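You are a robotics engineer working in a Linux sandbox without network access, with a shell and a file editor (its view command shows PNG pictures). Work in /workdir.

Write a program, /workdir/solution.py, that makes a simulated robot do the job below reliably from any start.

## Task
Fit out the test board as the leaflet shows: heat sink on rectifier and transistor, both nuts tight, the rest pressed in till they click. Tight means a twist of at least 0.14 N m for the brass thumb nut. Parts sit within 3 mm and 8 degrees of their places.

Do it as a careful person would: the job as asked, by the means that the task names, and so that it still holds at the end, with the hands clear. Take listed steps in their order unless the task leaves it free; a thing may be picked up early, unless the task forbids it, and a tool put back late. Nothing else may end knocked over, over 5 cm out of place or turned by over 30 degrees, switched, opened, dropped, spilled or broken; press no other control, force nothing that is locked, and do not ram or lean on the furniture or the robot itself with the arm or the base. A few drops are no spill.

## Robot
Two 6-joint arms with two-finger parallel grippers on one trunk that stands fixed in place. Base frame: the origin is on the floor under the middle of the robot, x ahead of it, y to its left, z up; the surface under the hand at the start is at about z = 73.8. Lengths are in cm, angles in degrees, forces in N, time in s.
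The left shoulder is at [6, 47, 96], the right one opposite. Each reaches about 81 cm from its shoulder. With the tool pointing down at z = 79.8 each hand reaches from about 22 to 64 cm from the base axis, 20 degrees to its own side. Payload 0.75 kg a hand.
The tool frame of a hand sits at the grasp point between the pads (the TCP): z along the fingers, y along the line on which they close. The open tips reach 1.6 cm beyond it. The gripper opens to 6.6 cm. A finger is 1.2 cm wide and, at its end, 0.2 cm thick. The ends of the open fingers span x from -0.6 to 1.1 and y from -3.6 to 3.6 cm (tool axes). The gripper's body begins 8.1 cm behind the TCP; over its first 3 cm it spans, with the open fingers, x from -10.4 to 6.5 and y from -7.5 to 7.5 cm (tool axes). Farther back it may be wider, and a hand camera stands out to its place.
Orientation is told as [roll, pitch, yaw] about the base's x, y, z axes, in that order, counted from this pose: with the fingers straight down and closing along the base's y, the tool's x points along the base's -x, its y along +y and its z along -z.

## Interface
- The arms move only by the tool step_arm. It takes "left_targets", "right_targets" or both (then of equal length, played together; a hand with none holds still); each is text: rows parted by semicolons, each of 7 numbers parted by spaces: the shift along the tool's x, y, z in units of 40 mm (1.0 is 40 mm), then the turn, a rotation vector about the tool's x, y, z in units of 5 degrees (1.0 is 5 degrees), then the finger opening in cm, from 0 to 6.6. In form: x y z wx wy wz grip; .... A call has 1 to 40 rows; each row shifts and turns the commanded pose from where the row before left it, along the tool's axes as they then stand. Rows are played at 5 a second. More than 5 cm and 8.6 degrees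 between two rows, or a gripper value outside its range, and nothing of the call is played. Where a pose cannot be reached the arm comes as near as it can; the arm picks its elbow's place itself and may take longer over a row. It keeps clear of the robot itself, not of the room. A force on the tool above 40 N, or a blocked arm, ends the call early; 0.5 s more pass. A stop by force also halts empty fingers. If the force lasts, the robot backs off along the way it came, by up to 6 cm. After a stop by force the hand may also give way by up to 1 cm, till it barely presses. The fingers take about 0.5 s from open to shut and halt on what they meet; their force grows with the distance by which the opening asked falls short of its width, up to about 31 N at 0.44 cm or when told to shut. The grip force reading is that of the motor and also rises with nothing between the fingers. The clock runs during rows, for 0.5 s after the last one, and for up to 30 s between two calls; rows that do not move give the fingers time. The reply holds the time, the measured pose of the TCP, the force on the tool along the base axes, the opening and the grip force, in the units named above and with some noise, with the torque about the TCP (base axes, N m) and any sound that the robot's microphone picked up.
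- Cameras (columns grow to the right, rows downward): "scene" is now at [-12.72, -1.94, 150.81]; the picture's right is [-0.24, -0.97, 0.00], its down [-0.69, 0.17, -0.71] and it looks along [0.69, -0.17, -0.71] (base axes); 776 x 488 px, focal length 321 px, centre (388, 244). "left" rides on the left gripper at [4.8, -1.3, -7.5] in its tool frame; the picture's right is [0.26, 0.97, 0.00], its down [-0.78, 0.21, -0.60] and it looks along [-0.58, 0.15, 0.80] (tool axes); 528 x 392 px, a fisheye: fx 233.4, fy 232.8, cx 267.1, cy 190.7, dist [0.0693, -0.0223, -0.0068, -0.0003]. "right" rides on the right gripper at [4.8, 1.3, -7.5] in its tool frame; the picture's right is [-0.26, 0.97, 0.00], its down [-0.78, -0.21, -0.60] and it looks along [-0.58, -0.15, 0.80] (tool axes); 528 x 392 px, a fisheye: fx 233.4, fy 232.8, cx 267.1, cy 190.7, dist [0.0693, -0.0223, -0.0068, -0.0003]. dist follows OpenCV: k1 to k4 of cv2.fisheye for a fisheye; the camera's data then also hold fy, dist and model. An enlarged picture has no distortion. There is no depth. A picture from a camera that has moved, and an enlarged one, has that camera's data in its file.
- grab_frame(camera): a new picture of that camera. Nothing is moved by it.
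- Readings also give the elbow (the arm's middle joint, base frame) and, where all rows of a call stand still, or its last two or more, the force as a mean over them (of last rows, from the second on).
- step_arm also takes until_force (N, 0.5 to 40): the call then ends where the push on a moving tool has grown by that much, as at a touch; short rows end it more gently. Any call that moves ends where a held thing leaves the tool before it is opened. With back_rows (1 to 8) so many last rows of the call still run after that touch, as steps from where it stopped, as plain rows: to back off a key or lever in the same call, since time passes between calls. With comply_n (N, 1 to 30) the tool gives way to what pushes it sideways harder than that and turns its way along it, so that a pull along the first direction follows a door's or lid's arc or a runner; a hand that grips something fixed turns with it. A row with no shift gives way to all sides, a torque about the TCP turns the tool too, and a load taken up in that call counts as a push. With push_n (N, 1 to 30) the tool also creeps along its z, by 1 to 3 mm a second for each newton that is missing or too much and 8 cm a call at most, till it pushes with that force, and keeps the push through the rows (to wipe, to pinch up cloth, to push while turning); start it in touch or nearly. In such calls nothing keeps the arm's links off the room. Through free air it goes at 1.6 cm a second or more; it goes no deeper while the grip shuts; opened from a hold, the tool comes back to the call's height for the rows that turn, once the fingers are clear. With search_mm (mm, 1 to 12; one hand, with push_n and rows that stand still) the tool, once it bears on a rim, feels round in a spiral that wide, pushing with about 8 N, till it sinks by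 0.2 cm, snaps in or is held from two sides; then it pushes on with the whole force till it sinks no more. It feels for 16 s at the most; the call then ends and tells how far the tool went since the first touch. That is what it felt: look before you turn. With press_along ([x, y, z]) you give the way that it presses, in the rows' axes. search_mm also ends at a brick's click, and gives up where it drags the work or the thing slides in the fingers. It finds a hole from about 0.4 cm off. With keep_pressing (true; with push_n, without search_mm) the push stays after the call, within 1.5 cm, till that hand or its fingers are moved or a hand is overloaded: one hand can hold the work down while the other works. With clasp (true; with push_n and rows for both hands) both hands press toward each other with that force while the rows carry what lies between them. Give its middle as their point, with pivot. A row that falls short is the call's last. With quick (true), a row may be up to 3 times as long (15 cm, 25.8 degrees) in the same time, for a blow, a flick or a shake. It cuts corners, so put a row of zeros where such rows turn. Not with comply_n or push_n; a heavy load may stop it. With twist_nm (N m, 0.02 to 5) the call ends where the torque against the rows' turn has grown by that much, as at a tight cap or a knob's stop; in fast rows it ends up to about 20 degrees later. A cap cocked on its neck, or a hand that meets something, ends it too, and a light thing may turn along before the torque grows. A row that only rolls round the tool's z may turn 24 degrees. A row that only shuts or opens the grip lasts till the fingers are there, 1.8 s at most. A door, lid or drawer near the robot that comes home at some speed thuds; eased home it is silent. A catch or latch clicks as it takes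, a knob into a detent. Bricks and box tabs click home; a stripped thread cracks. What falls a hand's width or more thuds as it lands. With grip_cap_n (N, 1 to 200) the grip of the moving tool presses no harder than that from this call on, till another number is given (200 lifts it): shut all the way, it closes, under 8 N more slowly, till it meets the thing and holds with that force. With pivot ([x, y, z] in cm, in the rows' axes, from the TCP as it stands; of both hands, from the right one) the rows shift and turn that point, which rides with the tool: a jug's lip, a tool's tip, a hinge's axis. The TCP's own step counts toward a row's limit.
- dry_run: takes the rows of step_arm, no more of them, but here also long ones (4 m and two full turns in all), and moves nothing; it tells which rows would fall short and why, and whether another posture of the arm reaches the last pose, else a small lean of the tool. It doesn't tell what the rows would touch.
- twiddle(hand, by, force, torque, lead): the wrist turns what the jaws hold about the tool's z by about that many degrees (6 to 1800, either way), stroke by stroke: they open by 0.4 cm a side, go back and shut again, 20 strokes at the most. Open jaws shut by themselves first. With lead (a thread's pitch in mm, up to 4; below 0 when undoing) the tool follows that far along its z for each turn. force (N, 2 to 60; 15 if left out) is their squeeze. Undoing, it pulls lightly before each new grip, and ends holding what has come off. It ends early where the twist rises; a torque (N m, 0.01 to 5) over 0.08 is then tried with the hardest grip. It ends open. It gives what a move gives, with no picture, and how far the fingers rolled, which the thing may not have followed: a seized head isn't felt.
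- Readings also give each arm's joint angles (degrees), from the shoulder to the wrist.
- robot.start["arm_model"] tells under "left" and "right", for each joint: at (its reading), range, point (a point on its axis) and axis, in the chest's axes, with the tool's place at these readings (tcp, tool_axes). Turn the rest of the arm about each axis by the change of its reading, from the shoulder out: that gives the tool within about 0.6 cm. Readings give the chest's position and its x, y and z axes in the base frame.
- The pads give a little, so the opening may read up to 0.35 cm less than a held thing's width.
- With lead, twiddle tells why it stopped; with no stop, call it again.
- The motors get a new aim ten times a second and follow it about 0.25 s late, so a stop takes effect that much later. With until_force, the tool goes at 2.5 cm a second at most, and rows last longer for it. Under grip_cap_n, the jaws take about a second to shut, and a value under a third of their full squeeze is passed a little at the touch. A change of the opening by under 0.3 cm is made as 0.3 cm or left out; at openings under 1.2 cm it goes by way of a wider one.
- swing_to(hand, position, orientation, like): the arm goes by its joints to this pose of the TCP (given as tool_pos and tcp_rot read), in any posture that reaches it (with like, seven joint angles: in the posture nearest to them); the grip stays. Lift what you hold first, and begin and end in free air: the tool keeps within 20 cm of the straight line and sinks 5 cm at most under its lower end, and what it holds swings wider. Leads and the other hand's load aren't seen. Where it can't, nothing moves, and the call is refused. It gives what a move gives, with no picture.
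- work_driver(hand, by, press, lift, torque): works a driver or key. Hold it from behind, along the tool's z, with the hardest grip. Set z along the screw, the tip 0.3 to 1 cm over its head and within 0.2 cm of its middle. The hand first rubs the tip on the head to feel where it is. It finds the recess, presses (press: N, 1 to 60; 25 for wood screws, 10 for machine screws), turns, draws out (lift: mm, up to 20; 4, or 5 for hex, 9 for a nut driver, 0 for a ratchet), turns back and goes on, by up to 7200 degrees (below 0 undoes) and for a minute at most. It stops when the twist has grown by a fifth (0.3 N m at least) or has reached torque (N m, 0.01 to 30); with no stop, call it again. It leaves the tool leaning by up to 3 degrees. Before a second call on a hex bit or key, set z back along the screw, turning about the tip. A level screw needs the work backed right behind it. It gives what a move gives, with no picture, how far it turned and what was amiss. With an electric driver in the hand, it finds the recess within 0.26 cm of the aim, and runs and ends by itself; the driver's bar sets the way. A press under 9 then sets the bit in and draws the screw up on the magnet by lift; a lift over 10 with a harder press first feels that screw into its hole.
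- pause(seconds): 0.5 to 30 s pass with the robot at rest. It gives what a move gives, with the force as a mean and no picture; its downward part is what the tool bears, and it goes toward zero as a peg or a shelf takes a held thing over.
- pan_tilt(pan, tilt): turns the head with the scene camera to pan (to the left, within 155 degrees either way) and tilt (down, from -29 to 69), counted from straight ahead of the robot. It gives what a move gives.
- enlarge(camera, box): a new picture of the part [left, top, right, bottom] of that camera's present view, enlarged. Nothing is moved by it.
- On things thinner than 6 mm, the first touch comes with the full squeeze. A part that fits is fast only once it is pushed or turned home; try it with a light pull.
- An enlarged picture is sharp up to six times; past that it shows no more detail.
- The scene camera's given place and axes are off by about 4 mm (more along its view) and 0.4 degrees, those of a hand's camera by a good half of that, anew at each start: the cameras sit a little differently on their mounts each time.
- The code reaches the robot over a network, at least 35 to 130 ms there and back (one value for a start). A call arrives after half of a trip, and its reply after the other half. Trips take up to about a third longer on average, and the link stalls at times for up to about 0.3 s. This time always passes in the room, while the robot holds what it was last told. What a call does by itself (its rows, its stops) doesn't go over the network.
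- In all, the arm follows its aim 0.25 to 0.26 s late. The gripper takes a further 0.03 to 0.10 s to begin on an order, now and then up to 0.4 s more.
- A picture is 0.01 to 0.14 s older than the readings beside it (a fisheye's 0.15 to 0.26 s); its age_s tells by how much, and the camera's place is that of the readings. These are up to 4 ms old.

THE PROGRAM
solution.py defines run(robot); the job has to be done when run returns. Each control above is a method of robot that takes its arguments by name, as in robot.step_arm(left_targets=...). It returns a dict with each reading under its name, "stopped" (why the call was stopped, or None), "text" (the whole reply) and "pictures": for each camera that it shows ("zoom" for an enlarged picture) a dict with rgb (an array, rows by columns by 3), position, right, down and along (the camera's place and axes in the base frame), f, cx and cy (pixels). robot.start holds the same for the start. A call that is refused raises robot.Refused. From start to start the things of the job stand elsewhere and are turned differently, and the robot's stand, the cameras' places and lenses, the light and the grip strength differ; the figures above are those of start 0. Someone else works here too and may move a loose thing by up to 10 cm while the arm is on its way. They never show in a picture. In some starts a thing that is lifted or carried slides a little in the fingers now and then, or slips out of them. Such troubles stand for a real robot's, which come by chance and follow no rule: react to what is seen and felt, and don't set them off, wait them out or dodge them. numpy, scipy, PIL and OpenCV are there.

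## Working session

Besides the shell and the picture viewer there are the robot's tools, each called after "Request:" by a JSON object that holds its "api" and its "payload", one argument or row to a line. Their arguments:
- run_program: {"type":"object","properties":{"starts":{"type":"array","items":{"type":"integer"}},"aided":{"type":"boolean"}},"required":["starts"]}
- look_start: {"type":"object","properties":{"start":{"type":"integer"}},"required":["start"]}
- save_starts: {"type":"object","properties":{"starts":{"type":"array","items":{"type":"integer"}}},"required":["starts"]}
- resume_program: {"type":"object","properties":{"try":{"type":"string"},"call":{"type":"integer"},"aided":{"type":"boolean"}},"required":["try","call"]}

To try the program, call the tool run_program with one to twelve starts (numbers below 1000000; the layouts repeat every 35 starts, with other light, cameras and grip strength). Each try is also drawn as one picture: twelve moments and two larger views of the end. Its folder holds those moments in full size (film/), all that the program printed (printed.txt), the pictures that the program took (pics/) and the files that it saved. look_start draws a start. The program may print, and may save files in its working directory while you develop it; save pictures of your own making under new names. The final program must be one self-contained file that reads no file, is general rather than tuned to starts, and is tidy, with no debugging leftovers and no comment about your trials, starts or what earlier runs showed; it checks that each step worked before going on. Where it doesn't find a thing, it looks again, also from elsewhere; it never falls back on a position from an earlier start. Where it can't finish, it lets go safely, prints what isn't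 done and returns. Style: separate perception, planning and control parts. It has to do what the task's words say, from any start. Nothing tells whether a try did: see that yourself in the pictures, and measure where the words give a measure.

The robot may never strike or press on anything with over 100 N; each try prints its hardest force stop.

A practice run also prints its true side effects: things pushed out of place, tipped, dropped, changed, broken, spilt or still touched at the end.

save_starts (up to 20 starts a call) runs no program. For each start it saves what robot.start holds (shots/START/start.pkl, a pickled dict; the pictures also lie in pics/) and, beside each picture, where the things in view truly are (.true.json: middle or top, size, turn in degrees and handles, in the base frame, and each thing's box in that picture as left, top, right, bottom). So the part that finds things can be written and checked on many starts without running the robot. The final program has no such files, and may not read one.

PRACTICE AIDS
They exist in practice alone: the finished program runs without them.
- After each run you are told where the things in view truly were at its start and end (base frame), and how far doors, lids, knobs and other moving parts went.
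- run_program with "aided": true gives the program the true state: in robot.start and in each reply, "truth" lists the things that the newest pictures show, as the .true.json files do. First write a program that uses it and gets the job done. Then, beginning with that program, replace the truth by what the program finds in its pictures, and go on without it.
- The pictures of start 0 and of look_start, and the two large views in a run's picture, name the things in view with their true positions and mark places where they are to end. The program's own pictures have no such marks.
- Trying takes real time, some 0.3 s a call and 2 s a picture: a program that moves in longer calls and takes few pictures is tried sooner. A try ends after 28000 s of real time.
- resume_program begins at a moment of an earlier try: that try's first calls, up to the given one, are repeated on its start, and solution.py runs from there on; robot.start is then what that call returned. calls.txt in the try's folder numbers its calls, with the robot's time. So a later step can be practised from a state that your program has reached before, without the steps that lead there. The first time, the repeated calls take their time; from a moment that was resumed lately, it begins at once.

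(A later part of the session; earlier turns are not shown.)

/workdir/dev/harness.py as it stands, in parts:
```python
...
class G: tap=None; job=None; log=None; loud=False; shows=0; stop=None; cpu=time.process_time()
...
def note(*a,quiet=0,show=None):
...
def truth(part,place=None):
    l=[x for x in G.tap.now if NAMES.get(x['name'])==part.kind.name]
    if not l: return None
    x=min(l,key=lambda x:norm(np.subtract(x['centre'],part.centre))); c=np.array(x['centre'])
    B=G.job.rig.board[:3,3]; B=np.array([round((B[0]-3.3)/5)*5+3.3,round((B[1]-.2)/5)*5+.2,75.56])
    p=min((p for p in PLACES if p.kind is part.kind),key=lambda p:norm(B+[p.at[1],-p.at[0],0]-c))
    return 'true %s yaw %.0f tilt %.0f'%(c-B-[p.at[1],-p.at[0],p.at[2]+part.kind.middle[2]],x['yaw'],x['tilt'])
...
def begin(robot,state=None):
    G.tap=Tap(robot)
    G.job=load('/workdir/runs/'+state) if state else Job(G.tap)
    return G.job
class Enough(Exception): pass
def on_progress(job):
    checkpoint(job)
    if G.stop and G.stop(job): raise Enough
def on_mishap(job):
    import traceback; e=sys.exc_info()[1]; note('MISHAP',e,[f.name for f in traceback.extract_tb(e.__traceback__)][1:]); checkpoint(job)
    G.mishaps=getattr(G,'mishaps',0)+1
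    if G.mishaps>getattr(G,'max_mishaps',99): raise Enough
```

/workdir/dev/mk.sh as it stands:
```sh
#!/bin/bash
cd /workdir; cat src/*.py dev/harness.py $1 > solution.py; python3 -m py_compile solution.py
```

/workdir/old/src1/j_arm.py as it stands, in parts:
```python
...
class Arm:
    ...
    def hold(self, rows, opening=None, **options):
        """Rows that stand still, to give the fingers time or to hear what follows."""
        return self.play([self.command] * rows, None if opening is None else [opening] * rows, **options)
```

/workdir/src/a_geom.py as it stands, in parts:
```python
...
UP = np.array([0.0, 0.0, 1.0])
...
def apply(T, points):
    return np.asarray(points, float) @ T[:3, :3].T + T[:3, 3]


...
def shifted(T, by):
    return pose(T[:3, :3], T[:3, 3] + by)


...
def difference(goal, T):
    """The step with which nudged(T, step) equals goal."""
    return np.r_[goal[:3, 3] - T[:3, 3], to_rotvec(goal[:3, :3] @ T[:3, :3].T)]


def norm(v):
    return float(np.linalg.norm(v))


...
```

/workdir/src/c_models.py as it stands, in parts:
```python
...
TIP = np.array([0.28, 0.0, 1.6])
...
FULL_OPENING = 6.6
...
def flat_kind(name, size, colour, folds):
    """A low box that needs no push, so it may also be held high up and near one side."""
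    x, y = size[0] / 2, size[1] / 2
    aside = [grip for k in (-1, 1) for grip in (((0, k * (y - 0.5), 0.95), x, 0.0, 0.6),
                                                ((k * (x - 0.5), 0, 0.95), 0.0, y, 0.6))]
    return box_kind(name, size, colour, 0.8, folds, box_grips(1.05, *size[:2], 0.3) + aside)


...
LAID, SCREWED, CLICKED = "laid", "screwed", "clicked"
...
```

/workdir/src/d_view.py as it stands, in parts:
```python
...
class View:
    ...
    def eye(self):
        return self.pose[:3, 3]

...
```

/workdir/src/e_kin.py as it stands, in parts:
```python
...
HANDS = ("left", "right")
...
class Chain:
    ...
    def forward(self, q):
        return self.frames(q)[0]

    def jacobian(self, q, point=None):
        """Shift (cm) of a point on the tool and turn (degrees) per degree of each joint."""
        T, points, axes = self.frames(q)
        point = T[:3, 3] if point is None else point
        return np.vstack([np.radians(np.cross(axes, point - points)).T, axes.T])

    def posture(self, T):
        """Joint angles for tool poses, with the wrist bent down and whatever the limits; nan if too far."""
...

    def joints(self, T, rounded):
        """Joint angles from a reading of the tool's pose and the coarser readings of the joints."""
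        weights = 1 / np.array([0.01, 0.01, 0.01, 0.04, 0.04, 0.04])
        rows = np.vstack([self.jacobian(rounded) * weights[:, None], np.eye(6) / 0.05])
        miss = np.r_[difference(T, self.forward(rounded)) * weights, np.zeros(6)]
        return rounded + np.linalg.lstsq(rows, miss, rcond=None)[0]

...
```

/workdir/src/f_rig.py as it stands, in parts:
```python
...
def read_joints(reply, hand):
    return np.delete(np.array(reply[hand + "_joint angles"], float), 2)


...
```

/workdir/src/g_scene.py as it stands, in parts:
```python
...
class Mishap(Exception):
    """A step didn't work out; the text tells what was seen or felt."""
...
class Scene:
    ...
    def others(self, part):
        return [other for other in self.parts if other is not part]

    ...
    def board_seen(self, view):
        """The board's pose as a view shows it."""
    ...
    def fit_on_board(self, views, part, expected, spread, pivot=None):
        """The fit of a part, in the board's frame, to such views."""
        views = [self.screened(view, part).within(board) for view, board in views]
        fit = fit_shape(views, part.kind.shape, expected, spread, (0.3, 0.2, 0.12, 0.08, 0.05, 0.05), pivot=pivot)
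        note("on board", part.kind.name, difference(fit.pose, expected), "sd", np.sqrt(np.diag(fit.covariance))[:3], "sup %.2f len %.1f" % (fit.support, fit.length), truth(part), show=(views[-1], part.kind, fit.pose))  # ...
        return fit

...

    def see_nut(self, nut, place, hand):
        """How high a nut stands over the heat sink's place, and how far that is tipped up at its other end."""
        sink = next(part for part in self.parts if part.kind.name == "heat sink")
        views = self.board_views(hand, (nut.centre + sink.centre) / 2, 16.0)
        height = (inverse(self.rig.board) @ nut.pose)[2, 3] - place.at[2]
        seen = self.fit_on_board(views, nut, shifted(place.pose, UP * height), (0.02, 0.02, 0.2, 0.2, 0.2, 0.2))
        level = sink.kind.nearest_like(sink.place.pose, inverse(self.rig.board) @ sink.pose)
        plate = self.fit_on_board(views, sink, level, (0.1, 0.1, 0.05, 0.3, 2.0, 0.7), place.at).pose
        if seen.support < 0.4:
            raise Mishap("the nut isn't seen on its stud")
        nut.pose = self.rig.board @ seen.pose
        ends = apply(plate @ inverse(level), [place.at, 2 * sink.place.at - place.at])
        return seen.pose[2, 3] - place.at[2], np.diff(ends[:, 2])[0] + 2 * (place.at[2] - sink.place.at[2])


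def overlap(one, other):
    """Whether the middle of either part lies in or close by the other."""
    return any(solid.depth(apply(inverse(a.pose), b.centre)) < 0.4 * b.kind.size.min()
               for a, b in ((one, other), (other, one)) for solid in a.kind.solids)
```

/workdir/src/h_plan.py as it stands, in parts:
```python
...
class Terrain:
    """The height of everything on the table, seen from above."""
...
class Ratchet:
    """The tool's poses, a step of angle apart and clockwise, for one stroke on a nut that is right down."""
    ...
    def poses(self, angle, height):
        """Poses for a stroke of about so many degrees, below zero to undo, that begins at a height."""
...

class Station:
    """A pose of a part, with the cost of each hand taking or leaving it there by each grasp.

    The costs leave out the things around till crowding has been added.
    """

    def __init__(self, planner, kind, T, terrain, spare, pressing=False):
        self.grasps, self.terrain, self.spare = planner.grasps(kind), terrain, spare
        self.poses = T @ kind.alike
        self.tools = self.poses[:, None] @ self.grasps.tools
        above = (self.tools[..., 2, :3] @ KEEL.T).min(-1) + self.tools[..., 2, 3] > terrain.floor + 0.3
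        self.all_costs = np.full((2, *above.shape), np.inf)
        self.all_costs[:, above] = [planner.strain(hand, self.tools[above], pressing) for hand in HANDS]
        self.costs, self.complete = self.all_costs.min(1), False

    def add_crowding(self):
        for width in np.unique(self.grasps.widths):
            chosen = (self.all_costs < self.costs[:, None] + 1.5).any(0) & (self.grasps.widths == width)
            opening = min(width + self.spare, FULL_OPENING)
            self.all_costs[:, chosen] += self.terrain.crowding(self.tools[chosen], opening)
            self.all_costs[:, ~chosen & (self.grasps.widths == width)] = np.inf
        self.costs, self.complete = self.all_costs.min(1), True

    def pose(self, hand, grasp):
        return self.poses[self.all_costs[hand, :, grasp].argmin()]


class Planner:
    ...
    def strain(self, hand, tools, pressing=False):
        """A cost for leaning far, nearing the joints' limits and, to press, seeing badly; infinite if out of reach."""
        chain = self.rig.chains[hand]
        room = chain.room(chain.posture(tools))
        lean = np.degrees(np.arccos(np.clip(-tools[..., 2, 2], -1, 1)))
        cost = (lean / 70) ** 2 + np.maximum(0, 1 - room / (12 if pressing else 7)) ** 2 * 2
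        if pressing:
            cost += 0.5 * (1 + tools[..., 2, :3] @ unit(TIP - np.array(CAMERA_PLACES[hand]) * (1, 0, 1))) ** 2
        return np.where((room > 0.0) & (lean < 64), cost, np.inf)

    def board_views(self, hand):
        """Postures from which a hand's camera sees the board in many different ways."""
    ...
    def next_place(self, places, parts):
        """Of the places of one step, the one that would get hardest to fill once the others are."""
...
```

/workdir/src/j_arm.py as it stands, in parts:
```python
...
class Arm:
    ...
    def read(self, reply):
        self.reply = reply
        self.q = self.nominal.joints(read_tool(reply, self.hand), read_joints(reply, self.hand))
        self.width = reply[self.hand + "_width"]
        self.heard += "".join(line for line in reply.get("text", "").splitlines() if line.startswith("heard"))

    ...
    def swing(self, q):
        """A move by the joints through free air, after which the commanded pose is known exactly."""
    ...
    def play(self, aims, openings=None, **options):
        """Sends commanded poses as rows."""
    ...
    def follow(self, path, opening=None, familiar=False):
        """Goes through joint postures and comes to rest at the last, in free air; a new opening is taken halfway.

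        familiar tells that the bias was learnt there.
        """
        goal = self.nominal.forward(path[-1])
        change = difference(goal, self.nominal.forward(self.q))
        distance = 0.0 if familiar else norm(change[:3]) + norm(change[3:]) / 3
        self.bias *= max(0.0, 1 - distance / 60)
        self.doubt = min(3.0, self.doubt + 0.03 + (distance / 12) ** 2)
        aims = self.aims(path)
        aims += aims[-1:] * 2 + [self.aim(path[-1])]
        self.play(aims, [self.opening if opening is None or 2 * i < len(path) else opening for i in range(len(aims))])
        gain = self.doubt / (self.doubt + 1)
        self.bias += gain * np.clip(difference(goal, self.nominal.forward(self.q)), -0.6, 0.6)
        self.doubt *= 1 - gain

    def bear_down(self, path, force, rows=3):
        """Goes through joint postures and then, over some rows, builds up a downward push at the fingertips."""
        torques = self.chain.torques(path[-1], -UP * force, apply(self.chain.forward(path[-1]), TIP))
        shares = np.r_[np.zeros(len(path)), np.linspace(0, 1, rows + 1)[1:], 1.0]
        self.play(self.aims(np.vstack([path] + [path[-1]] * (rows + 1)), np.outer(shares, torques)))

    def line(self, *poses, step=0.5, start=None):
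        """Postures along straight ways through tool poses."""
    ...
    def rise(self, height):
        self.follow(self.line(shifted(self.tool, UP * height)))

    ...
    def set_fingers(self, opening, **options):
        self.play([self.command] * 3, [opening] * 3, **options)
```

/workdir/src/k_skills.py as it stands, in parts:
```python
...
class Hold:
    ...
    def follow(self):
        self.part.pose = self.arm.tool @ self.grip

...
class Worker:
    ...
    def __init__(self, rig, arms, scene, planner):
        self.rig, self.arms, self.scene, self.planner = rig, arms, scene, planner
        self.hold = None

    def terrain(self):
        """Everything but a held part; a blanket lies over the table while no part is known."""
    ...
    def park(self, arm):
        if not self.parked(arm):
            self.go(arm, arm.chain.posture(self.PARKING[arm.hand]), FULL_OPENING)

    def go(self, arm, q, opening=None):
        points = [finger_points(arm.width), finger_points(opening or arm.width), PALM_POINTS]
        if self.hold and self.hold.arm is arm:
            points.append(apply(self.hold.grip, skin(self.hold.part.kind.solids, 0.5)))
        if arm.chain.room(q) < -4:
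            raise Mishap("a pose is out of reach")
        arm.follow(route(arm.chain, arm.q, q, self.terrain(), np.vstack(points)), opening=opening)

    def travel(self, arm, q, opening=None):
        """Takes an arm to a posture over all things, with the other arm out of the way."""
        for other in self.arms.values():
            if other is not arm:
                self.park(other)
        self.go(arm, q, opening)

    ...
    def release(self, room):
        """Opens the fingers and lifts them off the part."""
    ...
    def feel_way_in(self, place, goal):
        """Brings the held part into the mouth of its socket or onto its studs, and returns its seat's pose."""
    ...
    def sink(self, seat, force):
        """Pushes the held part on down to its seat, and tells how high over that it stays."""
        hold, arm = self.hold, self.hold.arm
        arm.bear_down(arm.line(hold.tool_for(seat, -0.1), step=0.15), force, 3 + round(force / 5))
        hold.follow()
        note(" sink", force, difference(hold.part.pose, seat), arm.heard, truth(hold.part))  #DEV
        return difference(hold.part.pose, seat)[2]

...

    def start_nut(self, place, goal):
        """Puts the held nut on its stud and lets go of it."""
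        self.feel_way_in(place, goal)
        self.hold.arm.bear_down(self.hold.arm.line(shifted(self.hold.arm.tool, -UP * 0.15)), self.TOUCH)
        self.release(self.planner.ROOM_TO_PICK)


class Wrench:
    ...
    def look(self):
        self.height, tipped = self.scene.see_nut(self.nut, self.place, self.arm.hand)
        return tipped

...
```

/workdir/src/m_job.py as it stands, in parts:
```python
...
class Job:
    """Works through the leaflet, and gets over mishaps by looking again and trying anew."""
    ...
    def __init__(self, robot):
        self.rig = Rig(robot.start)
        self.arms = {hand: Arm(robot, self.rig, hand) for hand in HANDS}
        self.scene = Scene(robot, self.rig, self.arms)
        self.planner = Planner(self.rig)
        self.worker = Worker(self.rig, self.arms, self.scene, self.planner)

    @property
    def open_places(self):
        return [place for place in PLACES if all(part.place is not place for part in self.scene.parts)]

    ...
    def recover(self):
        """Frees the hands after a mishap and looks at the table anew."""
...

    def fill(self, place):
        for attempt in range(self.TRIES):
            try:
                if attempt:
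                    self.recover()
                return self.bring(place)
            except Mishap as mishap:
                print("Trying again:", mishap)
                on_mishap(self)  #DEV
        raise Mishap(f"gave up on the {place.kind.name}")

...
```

```bash
cd /workdir; python3 - <<'E'
import re
def sub(f,a,b):
    s=open(f).read(); assert s.count(a)==1,(f,a,s.count(a)); open(f,'w').write(s.replace(a,b))
sub('src/e_kin.py','''    def joints(self, T, rounded):''','''    def eased(self, q):
        """A posture short of the shoulder's limit with the fingertips where q has them and the tool turned a little."""
        excess, goal = q[1] + 0.4 - self.high[1], self.forward(q)
        weights = np.array([50.0, 50.0, 50.0, 1.0, 1.0, 1.0])
        for count in range(3 * (excess > 0)):
            q = q - np.eye(6)[1] * excess * (count == 0)
            T = self.forward(q)
            miss = np.r_[apply(goal, TIP) - apply(T, TIP), difference(goal, T)[3:]]
            rows = self.jacobian(q, apply(T, TIP)) * weights[:, None] * (np.arange(6) != 1)
            q = q + np.linalg.lstsq(rows, miss * weights, rcond=None)[0]
        return q

    def joints(self, T, rounded):''')
sub('src/j_arm.py','''        goal = self.nominal.forward(path[-1])
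''','''        path = [self.chain.eased(q) for q in path]
        goal = self.nominal.forward(path[-1])
''')
sub('src/j_arm.py','''        torques = self.chain.torques(path[-1], -UP * force,''','''        path = [self.chain.eased(q) for q in path]
        torques = self.chain.torques(path[-1], -UP * force,''')
sub('src/j_arm.py','np.vstack([path] + [path[-1]] * (rows + 1))','path + path[-1:] * (rows + 1)')
sub('src/h_plan.py','''        return np.where((room > 0.0) & (lean < 64), cost, np.inf)''','''        cost += 2 * np.maximum(0, 0.5 - room)
        return np.where((room > -1.5) & (lean < 64), cost, np.inf)''')
sub('src/c_models.py','''(((0, k * (y - 0.5), 0.95), x, 0.0, 0.6),
                                                ((k * (x - 0.5), 0, 0.95), 0.0, y, 0.6))]''','''(((0, k * (y - 0.42), 1.0), x, 0.0, 0.6),
                                                ((k * (x - 0.42), 0, 1.0), 0.0, y, 0.6))]''')
s=open('src/k_skills.py').read()
i=s.index('    def start_nut')
s=s[:i]+'''    def screw(self, place, goal):
        """Puts the held nut on its stud and runs it down till it is just short of the heat sink."""
        nut, arm = self.hold.part, self.hold.arm
        self.feel_way_in(place, goal)
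        arm.bear_down(arm.line(shifted(arm.tool, -UP * 0.15)), self.TOUCH)
        self.release(self.planner.ROOM_TO_PICK)
        self.scene.see_nut(nut, place, arm.hand)
        nut.place = place
        self.wrenches[place] = Wrench(self, nut)

    def tighten_nuts(self):
        """Tightens both nuts by turns, for one alone would lever the heat sink off the parts under it."""
        first, second = self.wrenches.values()
        first.run_down()
        second.run_down()
        second.tighten(back=48.0)
        for wrench in (first, second, first):
            wrench.tighten()


class Wrench:
    """Turns a nut on its stud stroke by stroke, and keeps count of how high it stands over the heat sink."""

    FIRST_THREAD, NEARLY_DOWN = 0.53, 0.14
    SHORT_STROKE, RESISTANCE = 48.0, 0.08

    def __init__(self, worker, nut):
        self.worker, self.scene, self.nut = worker, worker.scene, nut
        self.foot = apply(worker.rig.board, nut.place.at)
        self.height, self.shift = self.FIRST_THREAD, np.zeros(3)
        self.free_twists = []
        self.ratchet = self.arm = None

    def approach(self):
        """Brings the open fingers down around the nut."""
        worker = self.worker
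        self.ratchet = worker.planner.ratchet(self.foot, Terrain(worker.rig.board, self.scene.others(self.nut)))
        self.arm = arm = worker.arms[self.ratchet.hand]
        middle = self.ratchet.poses(2 * self.ratchet.step, self.height)[1]
        worker.travel(arm, arm.chain.posture(shifted(middle, UP * 1.8)), Ratchet.OPENING)
        view = self.scene.look(arm.hand, self.nut.centre, 12.0)
        self.shift = apply(self.scene.board_seen(view), self.nut.place.at) - self.foot
        arm.follow(arm.line(shifted(middle, self.shift)))

    def stroke(self, angle):
        """Takes the nut, turns it by up to an angle and lets go; returns the angle turned and the twist felt."""
        arm, ratchet = self.arm, self.ratchet
        tools = pose(None, self.shift) @ ratchet.poses(angle, self.height)
        way_back = pose(None, self.shift + UP * (self.height + 0.3)) @ ratchet.between(arm.tool, tools[0])
        arm.follow(arm.chain.posture(np.concatenate([way_back, tools[:1]])), familiar=True)
        for _ in range(2):
            miss = apply(arm.tool, TIP) - apply(tools[0], TIP)
            if norm(miss) > 0.25:
                arm.follow(arm.line(shifted(tools[0], UP * 0.4), tools[0]))
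        path = arm.chain.posture(tools[::-2][::-1])
        push = 2.0 * (self.height > self.FIRST_THREAD - Ratchet.PITCH)
        load = arm.chain.torques(path[-1], -UP * push, apply(tools[-1], TIP))
        aims = arm.aims(np.vstack([path, path[-1]]), [load] * (len(path) + 1))
        arm.set_fingers(0.0)
        held = abs(arm.width - self.nut.kind.size[0]) < 0.55
        arm.play(aims)
        twist = arm.reply[arm.hand + "_moment"][2]
        note("stroke", "miss", miss, "end", difference(arm.tool, tools[-1])[[0, 1, 2, 5]], "w", arm.width, "Mz", twist, "h %.3f" % self.height, (truth(self.nut) or "")[15:])  #DEV
        arm.set_fingers(Ratchet.OPENING)
        if not held:
            raise Mishap("the fingers don't find the nut on its stud")
        turned_by = np.sign(angle) * ratchet.step * (len(tools) - 1)
        self.height = max(0.0, self.height - Ratchet.PITCH * turned_by / 360)
        return turned_by, twist

    def run_down(self):
        """Turns the nut down till it is seen to be just short of the heat sink."""
        for _ in range(4):
            if self.height < self.NEARLY_DOWN + 0.01:
                return
            self.approach()
            while self.height > self.NEARLY_DOWN + 0.005:
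                self.free_twists.append(self.stroke((self.height - self.NEARLY_DOWN) / Ratchet.PITCH * 360)[1])
            self.arm.rise(2.5)
            seen = self.scene.see_nut(self.nut, self.nut.place, self.arm.hand)
            self.height = seen - 0.05 if seen > self.NEARLY_DOWN + 0.22 else self.height
        raise Mishap("the nut doesn't run down its stud")

    def tighten(self, back=0.0):
        """Turns on till the nut has stood against the fingers for several strokes, and then undoes it by an angle."""
        self.approach()
        limit, resisting = np.median(self.free_twists) + self.RESISTANCE, []
        to_go = self.height / Ratchet.PITCH * 360 + 600
        while sum(resisting[-7:]) < 4:
            if to_go < 0:
                self.arm.rise(2.5)
                raise Mishap("the nut doesn't get tight")
            turned_by, twist = self.stroke(self.SHORT_STROKE)
            resisting.append(twist > limit)
            to_go -= turned_by
        self.height = 0.0
        while back > self.ratchet.step:
            back += self.stroke(-back)[0]
        self.arm.rise(2.5)
'''
s=s.replace("        self.hold = None\n\n    def terrain","        self.hold, self.wrenches = None, {}\n\n    def terrain")
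s=s.replace('''            self.go(arm, arm.chain.posture(self.PARKING[arm.hand]), FULL_OPENING)
''','''            self.go(arm, arm.chain.posture(self.PARKING[arm.hand]), FULL_OPENING)
        if arm.lost:
            arm.swing(arm.chain.posture(self.PARKING[arm.hand]))
''')
open('src/k_skills.py','w').write(s)
sub('src/h_plan.py','''

class Station:''','''
    def between(self, one, other):
        """Every second pose on the way from the one turned most like one pose to that most like another."""
        start, end = (np.abs(self.tools[:, :3, :3] - T[:3, :3]).sum((1, 2)).argmin() for T in (one, other))
        return self.tools[np.linspace(start, end, 1 + math.ceil(abs(end - start) / 2)).round().astype(int)[1:]]


class Station:''')
s=open('src/g_scene.py').read()
i=s.index('    def see_nut'); j=s.index('\n\ndef overlap')
s=s[:i]+'''    def see_nut(self, nut, place, hand):
        """Corrects the pose of a nut that should be on its stud, and tells how high it stands over its place."""
        views = self.board_views(hand, nut.centre, 12.0)
        fits = [self.fit_on_board(views, nut, shifted(place.pose, UP * height), (0.03, 0.03, 0.2, 0.3, 0.3, 0.3))
                for height in (0.1, 0.55)]
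        fit = max(fits, key=lambda fit: fit.support)
        if fit.support < 0.4:
            raise Mishap("the nut isn't seen on its stud")
        nut.pose = self.rig.board @ fit.pose
        return fit.pose[2, 3] - place.at[2]
'''+s[j:]
open('src/g_scene.py','w').write(s)
sub('src/m_job.py',s0:=open('src/m_job.py').read()[open('src/m_job.py').read().index('    def fill('):open('src/m_job.py').read().index('\n\ndef run')],'''    def persist(self, action, *arguments):
        """Does something, and after each mishap recovers and tries again."""
        for attempt in range(self.TRIES):
            try:
                if attempt:
                    self.recover()
                return action(*arguments)
            except Mishap as mishap:
                print("Trying again:", mishap)
                on_mishap(self)  #DEV
        raise Mishap("too many tries have failed")

    def build(self):
        while self.open_places:
            step = [place for place in self.open_places if place.step == self.open_places[0].step]
            if step[0].fixing == CLICKED and not self.nuts_tight:
                self.persist(self.worker.tighten_nuts)
                self.nuts_tight = True
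            else:
                self.persist(self.bring, self.planner.next_place(step, [part for part in self.scene.parts if part.place]))
            on_progress(self)  #DEV
''')
sub('src/m_job.py','''self.scene, self.planner)

    @property''','''self.scene, self.planner)
        self.nuts_tight = False

    @property''')
sub('dev/harness.py','''    G.job=load('/workdir/runs/'+state) if state else Job(G.tap)
''','''    if isinstance(state,(list,tuple)):
        r=robot.pause(seconds=0.5); js=[load('/workdir/runs/'+s) for s in state]
        state=state[int(np.argmin([sum(np.abs(j.arms[h].q-read_joints(r,h)).sum() for h in HANDS) for j in js]))]; del js
        G.job=load('/workdir/runs/'+state); G.tap.n+=1
    else: G.job=load('/workdir/runs/'+state) if state else Job(G.tap)
    upgrade(G.job)
''')
sub('dev/harness.py','class Enough','''def upgrade(job):
    for o,k,v in ((job,'nuts_tight',False),(job.worker,'wrenches',{})):
        if not hasattr(o,k): setattr(o,k,v)
class Enough''')
E
cat > dev/x1.py <<'E'
def run(robot):
    job=begin(robot,['025_start14/cp104.pkl','025_start2/cp66.pkl']); G.stop=lambda job: job.nuts_tight; G.max_mishaps=1
    print(os.getcwd())
    try:
        job.build()
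    except (Enough,Mishap) as e: print('end',e)
E
dev/mk.sh dev/x1.py; OMP_NUM_THREADS=1 python3 dev/r8.py | head -8; OMP_NUM_THREADS=1 python3 dev/r5.py 8 | cut -c1-220
```

```text
[58.87  0.44 75.56] [array([-2.03, -0.09, -0.19,  4.94, -0.37, -5.32]), array([ 0.64,  0.12,  0.09, -0.23, -3.78, -0.33])]
rectifier []
  room 0.1 left lean 55 w 2.8 gc 0.6 crowd 0.75 head 0
  room -2.3 left lean 55 w 2.8 gc 0.3 crowd 0.50 head 0
rectifier ['transistor']
  room 0.1 left lean 55 w 2.8 gc 0.6 crowd 0.75 head 0
  room -2.3 left lean 55 w 2.8 gc 0.3 crowd 0.50 head 0
transistor []
8 [57.38 -6.25 75.56]
   rectifier 0.3+0.3s right final cost 5.4 w 3.9 lean 46 50 room 22 3
   transisto 0.0+0.2s right final cost 5.1 w 3.6 lean 50 50 room 21 1
   heat sink 0.0+0.6s right stage cost 5.7 w 5.0 lean 10 10 room 18 26 | right final cost 4.0 w 6.1 lean 45 45 room 16 8
   choke     0.5+0.4s right stage cost 4.1 w 3.0 lean 15 14 room 27 14 | right final cost 2.4 w 3.0 lean 51 45 room 17 16
   transform 0.3+0.1s right final cost 1.6 w 2.4 lean 15 15 room 37 13
   grey capa 0.2+0.1s right final cost 2.3 w 3.6 lean 45 45 room 11 16
   black cap 0.1+0.1s right final cost 2.7 w 3.6 lean 40 50 room 36 7
   black cap 0.0+0.4s left stage cost 6.3 w 3.6 lean 30 30 room 4 10 | left final cost 3.9 w 3.6 lean 35 55 room 16 2
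   purple ca 0.7+1.4s left stage cost 4.2 w 1.2 lean 0 0 room 19 7 | right final cost 2.5 w 1.2 lean 45 45 room 10 23
   blue can  0.4+0.3s NONE
   blue can  0.3+0.1s right final cost 2.3 w 1.6 lean 45 45 room 20 17
   relay     0.2+0.1s right final cost 2.2 w 2.1 lean 30 30 room 20 7
   yellow ca 0.0+0.6s left stage cost 4.3 w 2.6 lean 0 0 room 14 8 | left final cost 2.7 w 2.6 lean 45 45 room 22 8
   buzzer    0.4+0.2s right final cost 1.6 w 1.5 lean 0 0 room 13 13
   control c 0.2+0.3s right stage cost 4.4 w 4.4 lean 42 55 room 27 11 | right final cost 1.6 w 4.4 lean 15 15 room 32 11
   fuse carr 0.0+0.2s right final cost 3.7 w 3.0 lean 40 50 room 5 7
```

Request:
{"api": "resume_program", "payload": {
  "try": "025_start2",
  "call": 66,
  "aided": true
}}

```text
start 2: the program ran to its end; ended at 1944 s after 867 calls; force stops 0; side effects: none; picture: runs/032_start2/film.png
truly, at the start (base frame, cm): bridge rectifier middle [53.3, -15.2, 74.4], turned -22.0 degrees; power transistor middle [56.1, 18.7, 74.4], turned 55.0 degrees; long heat sink middle [43.4, 1.7, 75.0], turned -92.0 degrees; choke coil middle [46.9, -29.6, 74.7], turned 81.0 degrees; black box capacitor middle [45.0, -9.3, 74.6], turned -147.0 degrees; black box capacitor middle [50.1, 19.1, 74.6], turned -174.0 degrees; grey box capacitor middle [39.4, -20.2, 74.9], turned 69.0 degrees; small transformer middle [55.8, -40.9, 74.8], turned 51.0 degrees; yellow box capacitor middle [47.7, 12.7, 74.4], turned 16.0 degrees; plug-in relay middle [62.1, -18.6, 74.8], turned -44.0 degrees; blue can capacitor middle [44.8, 19.9, 74.6], turned 113.0 degrees; blue can capacitor middle [51.5, -46.6, 74.3], turned -150.0 degrees; purple can capacitor middle [44.9, 25.1, 74.4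], turned 133.0 degrees; fuse carrier middle [44.0, -37.8, 74.4], turned 123.0 degrees; control card middle [48.6, -22.4, 74.2], turned -1.0 degrees; brass thumb nut middle [40.2, 21.2, 74.4], turned -153.0 degrees
truly, at the end (base frame, cm): bridge rectifier middle [64.3, 5.6, 76.1], turned -90.0 degrees; power transistor middle [64.3, 1.2, 76.1], turned 90.0 degrees; long heat sink middle [64.3, 3.1, 78.0], turned -91.0 degrees; choke coil middle [46.9, -29.6, 74.7], turned 81.0 degrees; black box capacitor middle [45.0, -9.3, 74.6], turned -147.0 degrees; black box capacitor middle [50.1, 19.1, 74.6], turned -174.0 degrees; grey box capacitor middle [39.4, -20.2, 74.9], turned 69.0 degrees; yellow box capacitor middle [47.7, 12.7, 74.4], turned 16.0 degrees; blue can capacitor middle [44.8, 19.9, 74.6], turned 113.0 degrees; purple can capacitor middle [44.9, 25.1, 74.4], turned 133.0 degrees; fuse carrier middle [44.0, -37.8, 74.4], turned 123.0 degrees; control card middle [48.6, -22.4, 74.2], turned -1.0 degrees; brass thumb nut middle [64.3, 8.8, 77.8], turned -10.0 degrees; brass thumb nut middle [64.3, -2.4, 77.8], turned 78.0 degrees; test board leaflet middle [81.7, 22.2, 87.1], turned -90.0 degrees; brown scrap board middle [78.0, -34.0, 74.6], turned -115.0 degrees
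/workdir/runs/032_start2
Trying again: the right arm stopped: stopped in row 6 (right hand): the held thing left the tool; the commanded pose is now the measured one
Trying again: the right arm stopped: stopped in row 4 (right hand): the held thing left the tool; the commanded pose is now the measured one
end
```

Request:
{"api": "resume_program", "payload": {
  "try": "025_start14",
  "call": 104,
  "aided": true
}}

```text
start 14: the program ran to its end; ended at 1256 s after 422 calls; force stops 0; side effects: none; picture: runs/033_start14/film.png
truly, at the start (base frame, cm): bridge rectifier middle [28.7, -30.6, 74.4], turned 1.0 degrees; power transistor middle [39.7, 23.4, 74.4], turned -58.0 degrees; long heat sink middle [29.3, -8.2, 75.0], turned -107.0 degrees; choke coil middle [41.0, -36.5, 74.7], turned -5.0 degrees; black box capacitor middle [36.7, -14.9, 74.6], turned 19.0 degrees; black box capacitor middle [24.0, 24.5, 74.6], turned -116.0 degrees; grey box capacitor middle [34.9, -29.0, 74.9], turned 171.0 degrees; small transformer middle [30.4, -21.1, 75.1], turned 116.0 degrees; yellow box capacitor middle [36.0, 17.7, 74.4], turned 108.0 degrees; plug-in relay middle [28.2, -45.4, 74.5], turned 35.0 degrees; blue can capacitor middle [31.1, 26.3, 74.6], turned 51.0 degrees; blue can capacitor middle [43.7, -19.3, 74.6], turned -171.0 degrees; purple can capacitor middle [32.0, 13.7, 74.4], turned 118.0 degrees; fuse carrier middle [46.6, -41.6, 74.1], turned -107.0 degrees; control card middle [35.7, -46.5, 73.9], turned -59.0 degrees; round buzzer middle [35.2, -24.6, 74.5], turned 2.0 degrees
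truly, at the end (base frame, cm): long heat sink middle [49.4, 3.2, 78.0], turned -90.0 degrees; choke coil middle [41.0, -36.5, 74.7], turned -5.0 degrees; black box capacitor middle [36.7, -14.9, 74.6], turned 19.0 degrees; black box capacitor middle [24.0, 24.5, 74.6], turned -116.0 degrees; grey box capacitor middle [34.9, -29.0, 74.9], turned 171.0 degrees; small transformer middle [30.4, -21.1, 75.1], turned 116.0 degrees; yellow box capacitor middle [36.0, 17.7, 74.4], turned 108.0 degrees; plug-in relay middle [28.2, -45.4, 74.5], turned 35.0 degrees; blue can capacitor middle [31.1, 26.3, 74.6], turned 51.0 degrees; blue can capacitor middle [43.7, -19.3, 74.6], turned -171.0 degrees; purple can capacitor middle [32.0, 13.7, 74.4], turned 118.0 degrees; fuse carrier middle [46.6, -41.6, 74.1], turned -107.0 degrees; control card middle [35.7, -46.5, 73.9], turned -59.0 degrees; round buzzer middle [35.2, -24.6, 74.5], turned 2.0 degrees; brass thumb nut middle [49.3, -2.4, 77.8], turned -32.0 degrees; brass thumb nut middle [49.3, 8.8, 77.9], turned -110.0 degrees
/workdir/runs/033_start14
Trying again: the nut doesn't get tight
end
```

```bash
cd /workdir; grep -v "seen\|  board " runs/033_start14/log.txt | cut -c1-170 | sed 's/tilt 0//' | awk '/stroke/{print $1,$4,$5,$6,$7,"w",$(NF-9),$(NF-8),$(NF-7),$(NF-6),$(NF-5),$(NF-4),$(NF-3),$(NF-2),$(NF-1),$NF; next}{print}' | head -130
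```

```text
107 examine nut merit 0.81 sup 0.92 sure 9.0 [ 0.04  0.06 -0.03] 
107 plan nut left final cost 1.5 w 2.1 lean 2 5 room 31 15
109 examine nut merit 0.81 sup 0.94 sure 9.0 [ 0.02 -0.07  0.04] 
112 arrive [ 0.03 -0.11  0.13] [-0.18 -0.08 -0.01]
113 width 1.94 2.1
115 in hand [-0.00  0.02  0.03 -0.02  0.24  0.02] sup 0.97 len 6.4
117 in hand [-0.01  0.01  0.02 -0.02  0.57  0.05] sup 0.96 len 6.4
118 on board nut [ 0.02  0.01  0.05 -0.03  0.00 -0.02] sd [0.03 0.03 0.07] sup 0.74 len 10.9
119  peck [-0.45 -0.00] -> [-0.25 -0.07] z -0.01 [-0.26 -0.49 -0.22]
120  peck [0.00 0.00] -> [0.00 0.03] z -0.41 [-0.23 -0.08  0.15]
126 on board nut [-0.02  0.00  0.39 -0.00 -0.01  0.00] sd [0.02 0.02 0.04] sup 0.80 len 16.9
126 on board nut [-0.01  0.02  0.05 -0.05 -0.01  0.00] sd [0.02 0.02 0.05] sup 0.76 len 16.8
126 CHECKPOINT clock 288 cpu 1 ['nut', 'heat ']
128 examine nut merit 0.79 sup 0.90 sure 9.0 [ 0.06 -0.03  0.02] 
128 plan nut right final cost 1.6 w 2.1 lean 16 15 room 8 13
131 examine nut merit 0.81 sup 0.98 sure 9.0 [ 0.00  0.03 -0.01] 
134 arrive [ 0.03 -0.02 -0.22] [-0.31  0.30  0.05]
135 width 1.94 2.1
138 in hand [ 0.06 -0.04 -0.02  0.01  0.29  0.05] sup 0.98 len 5.3
140 in hand [ 0.02 -0.01 -0.03  0.04  0.23  0.08] sup 0.98 len 5.3
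141 on board nut [-0.00  0.01  0.03 -0.02  0.10 -0.01] sd [0.04 0.03 0.11] sup 0.85 len 6.1
142  peck [ 0.11 -0.44] -> [ 0.22 -0.41] z -0.02 [ 0.27 -0.25 -0.19]
143  peck [0.00 0.00] -> [-0.01  0.03] z -0.43 [ 0.45 -0.28 -0.17]
149 on board nut [-0.02  0.01  0.34 -0.03 -0.02  0.00] sd [0.02 0.02 0.06] sup 0.84 len 11.7
149 on board nut [-0.02  0.02 -0.05 -0.03 -0.02  0.00] sd [0.02 0.02 0.06] sup 0.87 len 11.5
149 CHECKPOINT clock 341 cpu 3 ['nut', 'heat ']
149 ratchet left 340.0 lean 0
158 [0.02 0.05 0.05] end w 0.02] w 1.98 Mz 0.03 h 0.530 0.54] yaw -89
164 [ 0.01 0.16 -0.02] w 0.27] w 1.94 Mz 0.11 h 0.454 0.44] yaw -70
171 [ 0.03 -0.05 0.05] w -0.16] w 1.94 Mz 0.09 h 0.379 0.34] yaw -48
177 [-0.09 0.09 -0.20] end w 0.04] w 1.98 Mz 0.06 h 0.303 0.24] yaw -27
184 [ 0.09 0.03 -0.16] w 0.05] w 1.98 Mz 0.05 h 0.228 0.24] yaw -8
188 [-0.05 -0.13 -0.19] end w 0.10] w 1.98 Mz 0.1 h 0.152 0.14] yaw -64
192 on board nut [-0.01 -0.00  0.06  0.02 -0.05  0.00] sd [0.02 0.02 0.05] sup 0.82 len 13.8
192 on board nut [-0.01 -0.00 -0.10  0.01 -0.03  0.00] sd [0.02 0.02 0.05] sup 0.62 len 15.5
192 ratchet right 132.0 lean 20
199 [-0.15 -0.16 0.01] end w 0.05] w 1.94 Mz 0.13 h 0.530 0.54] yaw -100
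205 [-0.11 0.01 -0.29] end w 0.25] w 1.98 Mz 0.13 h 0.501 0.54] yaw 125
209 [-0.03 -0.09 -0.10] end w 0.16] w 1.94 Mz 0.12 h 0.471 0.44] yaw -7
213 [-0.12 -0.07 0.19] end w 0.09] w 1.98 Mz 0.15 h 0.442 0.44] yaw -140
217 [ 0.01 -0.09 0.11] w 0.34] w 1.94 Mz 0.14 h 0.413 0.44] yaw 87
221 [-0.06 -0.13 -0.04] end w 0.15] w 1.98 Mz 0.14 h 0.383 0.34] yaw -44
225 [-0.06 -0.15 0.05] end w 0.26] w 1.94 Mz 0.09 h 0.354 0.34] yaw 179
229 [0.04 0.04 0.17] end w 0.35] w 1.98 Mz 0.13 h 0.325 0.34] yaw 48
235 [0.10 0.10 0.28] end w 0.44] w 1.98 Mz 0.12 h 0.295 0.34] yaw -84
239 [-0.09 -0.03 -0.03] end w 0.38] w 1.94 Mz 0.11 h 0.266 0.24] yaw 145
243 [-0.10 -0.10 -0.08] end w 0.50] w 1.98 Mz 0.12 h 0.237 0.24] yaw 12
249 [-0.18 -0.19 -0.65] end w 0.09] w 1.94 Mz 0.19 h 0.207 0.24] yaw -125
253 [-0.12 -0.07 -0.11] end w 0.38] w 1.98 Mz 0.09 h 0.178 0.14] yaw 104
257 [ 0.01 -0.12 0.17] w -0.11] w 1.94 Mz 0.15 h 0.149 0.14] yaw 64
261 on board nut [ 0.00 -0.01  0.05  0.06  0.00  0.00] sd [0.01 0.03 0.04] sup 0.76 len 18.4
261 on board nut [-0.00 -0.01 -0.08  0.02 -0.02 -0.00] sd [0.01 0.03 0.05] sup 0.61 len 17.6
261 ratchet right 132.0 lean 20
268 [0.03 0.02 0.02] end w 0.22] w 1.94 Mz 0.09 h 0.140 0.14] yaw 16
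272 [0.06 0.00 0.17] end w -0.08] w 1.98 Mz 0.04 h 0.129 0.14] yaw -33
276 [-0.07 -0.04 0.12] end w 0.12] w 1.94 Mz 0.07 h 0.118 0.14] yaw -81
281 [0.02 0.09 0.07] end w 0.07] w 1.98 Mz 0.07 h 0.108 0.14] yaw -129
285 [-0.01 0.09 0.13] end w 0.17] w 1.94 Mz 0.07 h 0.097 0.14] yaw -177
289 [ 0.03 -0.10 -0.17] w -0.23] w 1.94 Mz 0.08 h 0.086 0.14] yaw 134
293 [0.12 0.18 0.04] end w 0.24] w 1.98 Mz 0.1 h 0.076 0.04] yaw 86
297 [-0.05 -0.02 -0.14] end w 0.11] w 1.94 Mz 0.1 h 0.065 0.04] yaw 38
301 [0.05 0.08 0.14] end w 0.52] w 1.98 Mz 0.16 h 0.054 0.04] yaw -3
306 [ 0.16 0.09 -0.06] w 0.51] w 1.94 Mz 0.23 h 0.044 0.04] yaw -20
312 [-0.03 0.06 -0.24] end w 0.41] w 1.94 Mz 0.25 h 0.033 0.04] yaw -20
316 [0.06 0.08 0.09] end w 0.52] w 1.94 Mz 0.21 h 0.022 0.04] yaw -21
320 [-0.03 0.02 -0.13] end w 0.35] w 1.94 Mz 0.2 h 0.012 0.04] yaw -22
324 [0.08 0.10 0.11] end w 0.35] w 1.94 Mz 0.18 h 0.001 0.04] yaw -22
328 [0.15 0.16 0.06] end w 0.23] w 1.94 Mz 0.21 h 0.000 0.04] yaw -23
332 [0.08 0.13 0.05] end w 0.55] w 1.94 Mz 0.16 h 0.000 0.04] yaw -23
336 [ 0.06 0.07 -0.04] w 0.37] w 1.94 Mz 0.16 h 0.000 0.04] yaw -24
340 [-0.03 0.15 -0.02] end w 0.39] w 1.94 Mz 0.18 h 0.000 0.04] yaw -24
344 [ 0.14 0.09 -0.01] w 0.22] w 1.94 Mz 0.15 h 0.000 0.04] yaw -24
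350 [ 0.25 0.21 -0.19] w 0.30] w 1.94 Mz 0.18 h 0.000 0.04] yaw -25
354 [ 0.03 -0.01 -0.01] w 0.08] w 1.94 Mz 0.14 h 0.000 0.04] yaw -25
358 [0.04 0.07 0.02] end w 0.33] w 1.94 Mz 0.13 h 0.000 0.04] yaw -26
362 [ 0.02 -0.06 -0.18] w -0.09] w 1.94 Mz 0.12 h 0.000 0.04] yaw -26
366 [0.11 0.01 0.03] end w -0.06] w 1.94 Mz 0.12 h 0.000 0.04] yaw -26
370 [ 0.03 0.08 -0.21] w 0.27] w 1.94 Mz 0.17 h 0.000 0.04] yaw -27
374 [0.04 0.16 0.11] end w 0.09] w 1.94 Mz 0.14 h 0.000 0.04] yaw -27
376 MISHAP the nut doesn't get tight ['tighten_nuts', 'tighten']
376 CHECKPOINT clock 932 cpu 5 ['nut', 'heat ']
383 survey: missing []
383 ratchet right 132.0 lean 20
389 [-0.02 -0.14 -0.14] end w -0.03] w 1.94 Mz 0.21 h 0.000 0.04] yaw -28
393 [ 0.06 -0.16 -0.16] w 0.45] w 1.98 Mz 0.16 h 0.000 0.04] yaw -28
397 [0.08 0.06 0.03] end w 0.11] w 1.98 Mz 0.19 h 0.000 0.04] yaw -29
401 [-0.12 0.06 -0.04] end w 0.25] w 1.98 Mz 0.14 h 0.000 0.04] yaw -29
406 [0.07 0.05 0.23] end w 0.23] w 1.98 Mz 0.17 h 0.000 0.04] yaw -29
411 [-0.11 0.11 -0.18] end w 0.28] w 1.98 Mz 0.15 h 0.000 0.04] yaw -30
415 [-0.03 0.02 0.08] end w 0.43] w 1.98 Mz 0.21 h 0.000 0.04] yaw -30
419 [-0.01 -0.13 -0.20] end w 0.36] w 1.98 Mz 0.2 h 0.000 0.04] yaw -31
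423 [-0.04 0.12 0.06] end w 0.31] w 1.98 Mz 0.19 h 0.000 0.04] yaw -31
427 [-0.01 0.17 0.06] end w 0.09] w 1.98 Mz 0.22 h 0.000 0.04] yaw -32
431 [-0.01 0.08 -0.20] end w 0.37] w 1.98 Mz 0.22 h 0.000 0.04] yaw -32
435 [-0.00 0.18 -0.13] end w 0.42] w 1.98 Mz 0.23 h 0.000 0.04] yaw -33
440 [-0.05 -0.10 -0.12] end w 0.19] w 1.98 Mz 0.23 h 0.000 0.04] yaw -33
445 [-0.02 -0.04 -0.03] end w -0.47] w 1.94 Mz -0.22 h 0.000 0.04] yaw -32
447 ratchet left 340.0 lean 0
454 [-0.10 0.13 0.01] end w 0.17] w 1.94 Mz 0.13 h 0.140 0.14] yaw -111
458 [-0.01 -0.07 -0.05] end w 0.08] w 1.98 Mz 0.13 h 0.129 0.14] yaw -158
462 [0.11 0.00 0.02] end w 0.17] w 1.94 Mz 0.15 h 0.118 0.14] yaw 158
466 [ 0.11 -0.04 0.01] w 0.11] w 1.98 Mz 0.17 h 0.108 0.14] yaw 111
470 [-0.08 -0.03 0.09] end w 0.55] w 1.94 Mz 0.23 h 0.097 0.14] yaw 71
474 [ 0.13 -0.14 0.10] w 0.30] w 1.98 Mz 0.19 h 0.086 0.14] yaw 23
479 [ 0.16 -0.12 0.15] w 0.18] w 1.94 Mz 0.23 h 0.076 0.14] yaw -18
481 ratchet right 132.0 lean 20
489 [ 0.03 0.00 -0.14] w 0.41] w 1.98 Mz 0.24 h 0.011 0.04] yaw -32
494 [-0.14 -0.06 -0.12] end w 0.58] w 1.98 Mz 0.22 h 0.000 0.04] yaw -32
498 [-0.10 0.12 0.11] end w 0.43] w 1.98 Mz 0.24 h 0.000 0.04] yaw -32
502 [-0.08 -0.01 -0.19] end w 0.49] w 1.98 Mz 0.22 h 0.000 0.04] yaw -32
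504 ratchet left 340.0 lean 0
511 [0.00 0.10 0.04] end w 0.30] w 1.98 Mz 0.17 h 0.000 0.14] yaw -57
515 [-0.01 0.01 0.10] end w 0.38] w 1.94 Mz 0.27 h 0.000 0.14] yaw -104
519 [ 0.05 0.10 -0.00] w 0.21] w 1.94 Mz 0.19 h 0.000 0.14] yaw -110
524 [ 0.07 -0.02 -0.07] w 0.29] w 1.94 Mz 0.23 h 0.000 0.14] yaw -110
526 CHECKPOINT clock 1256 cpu 12 ['nut', 'heat ']
```

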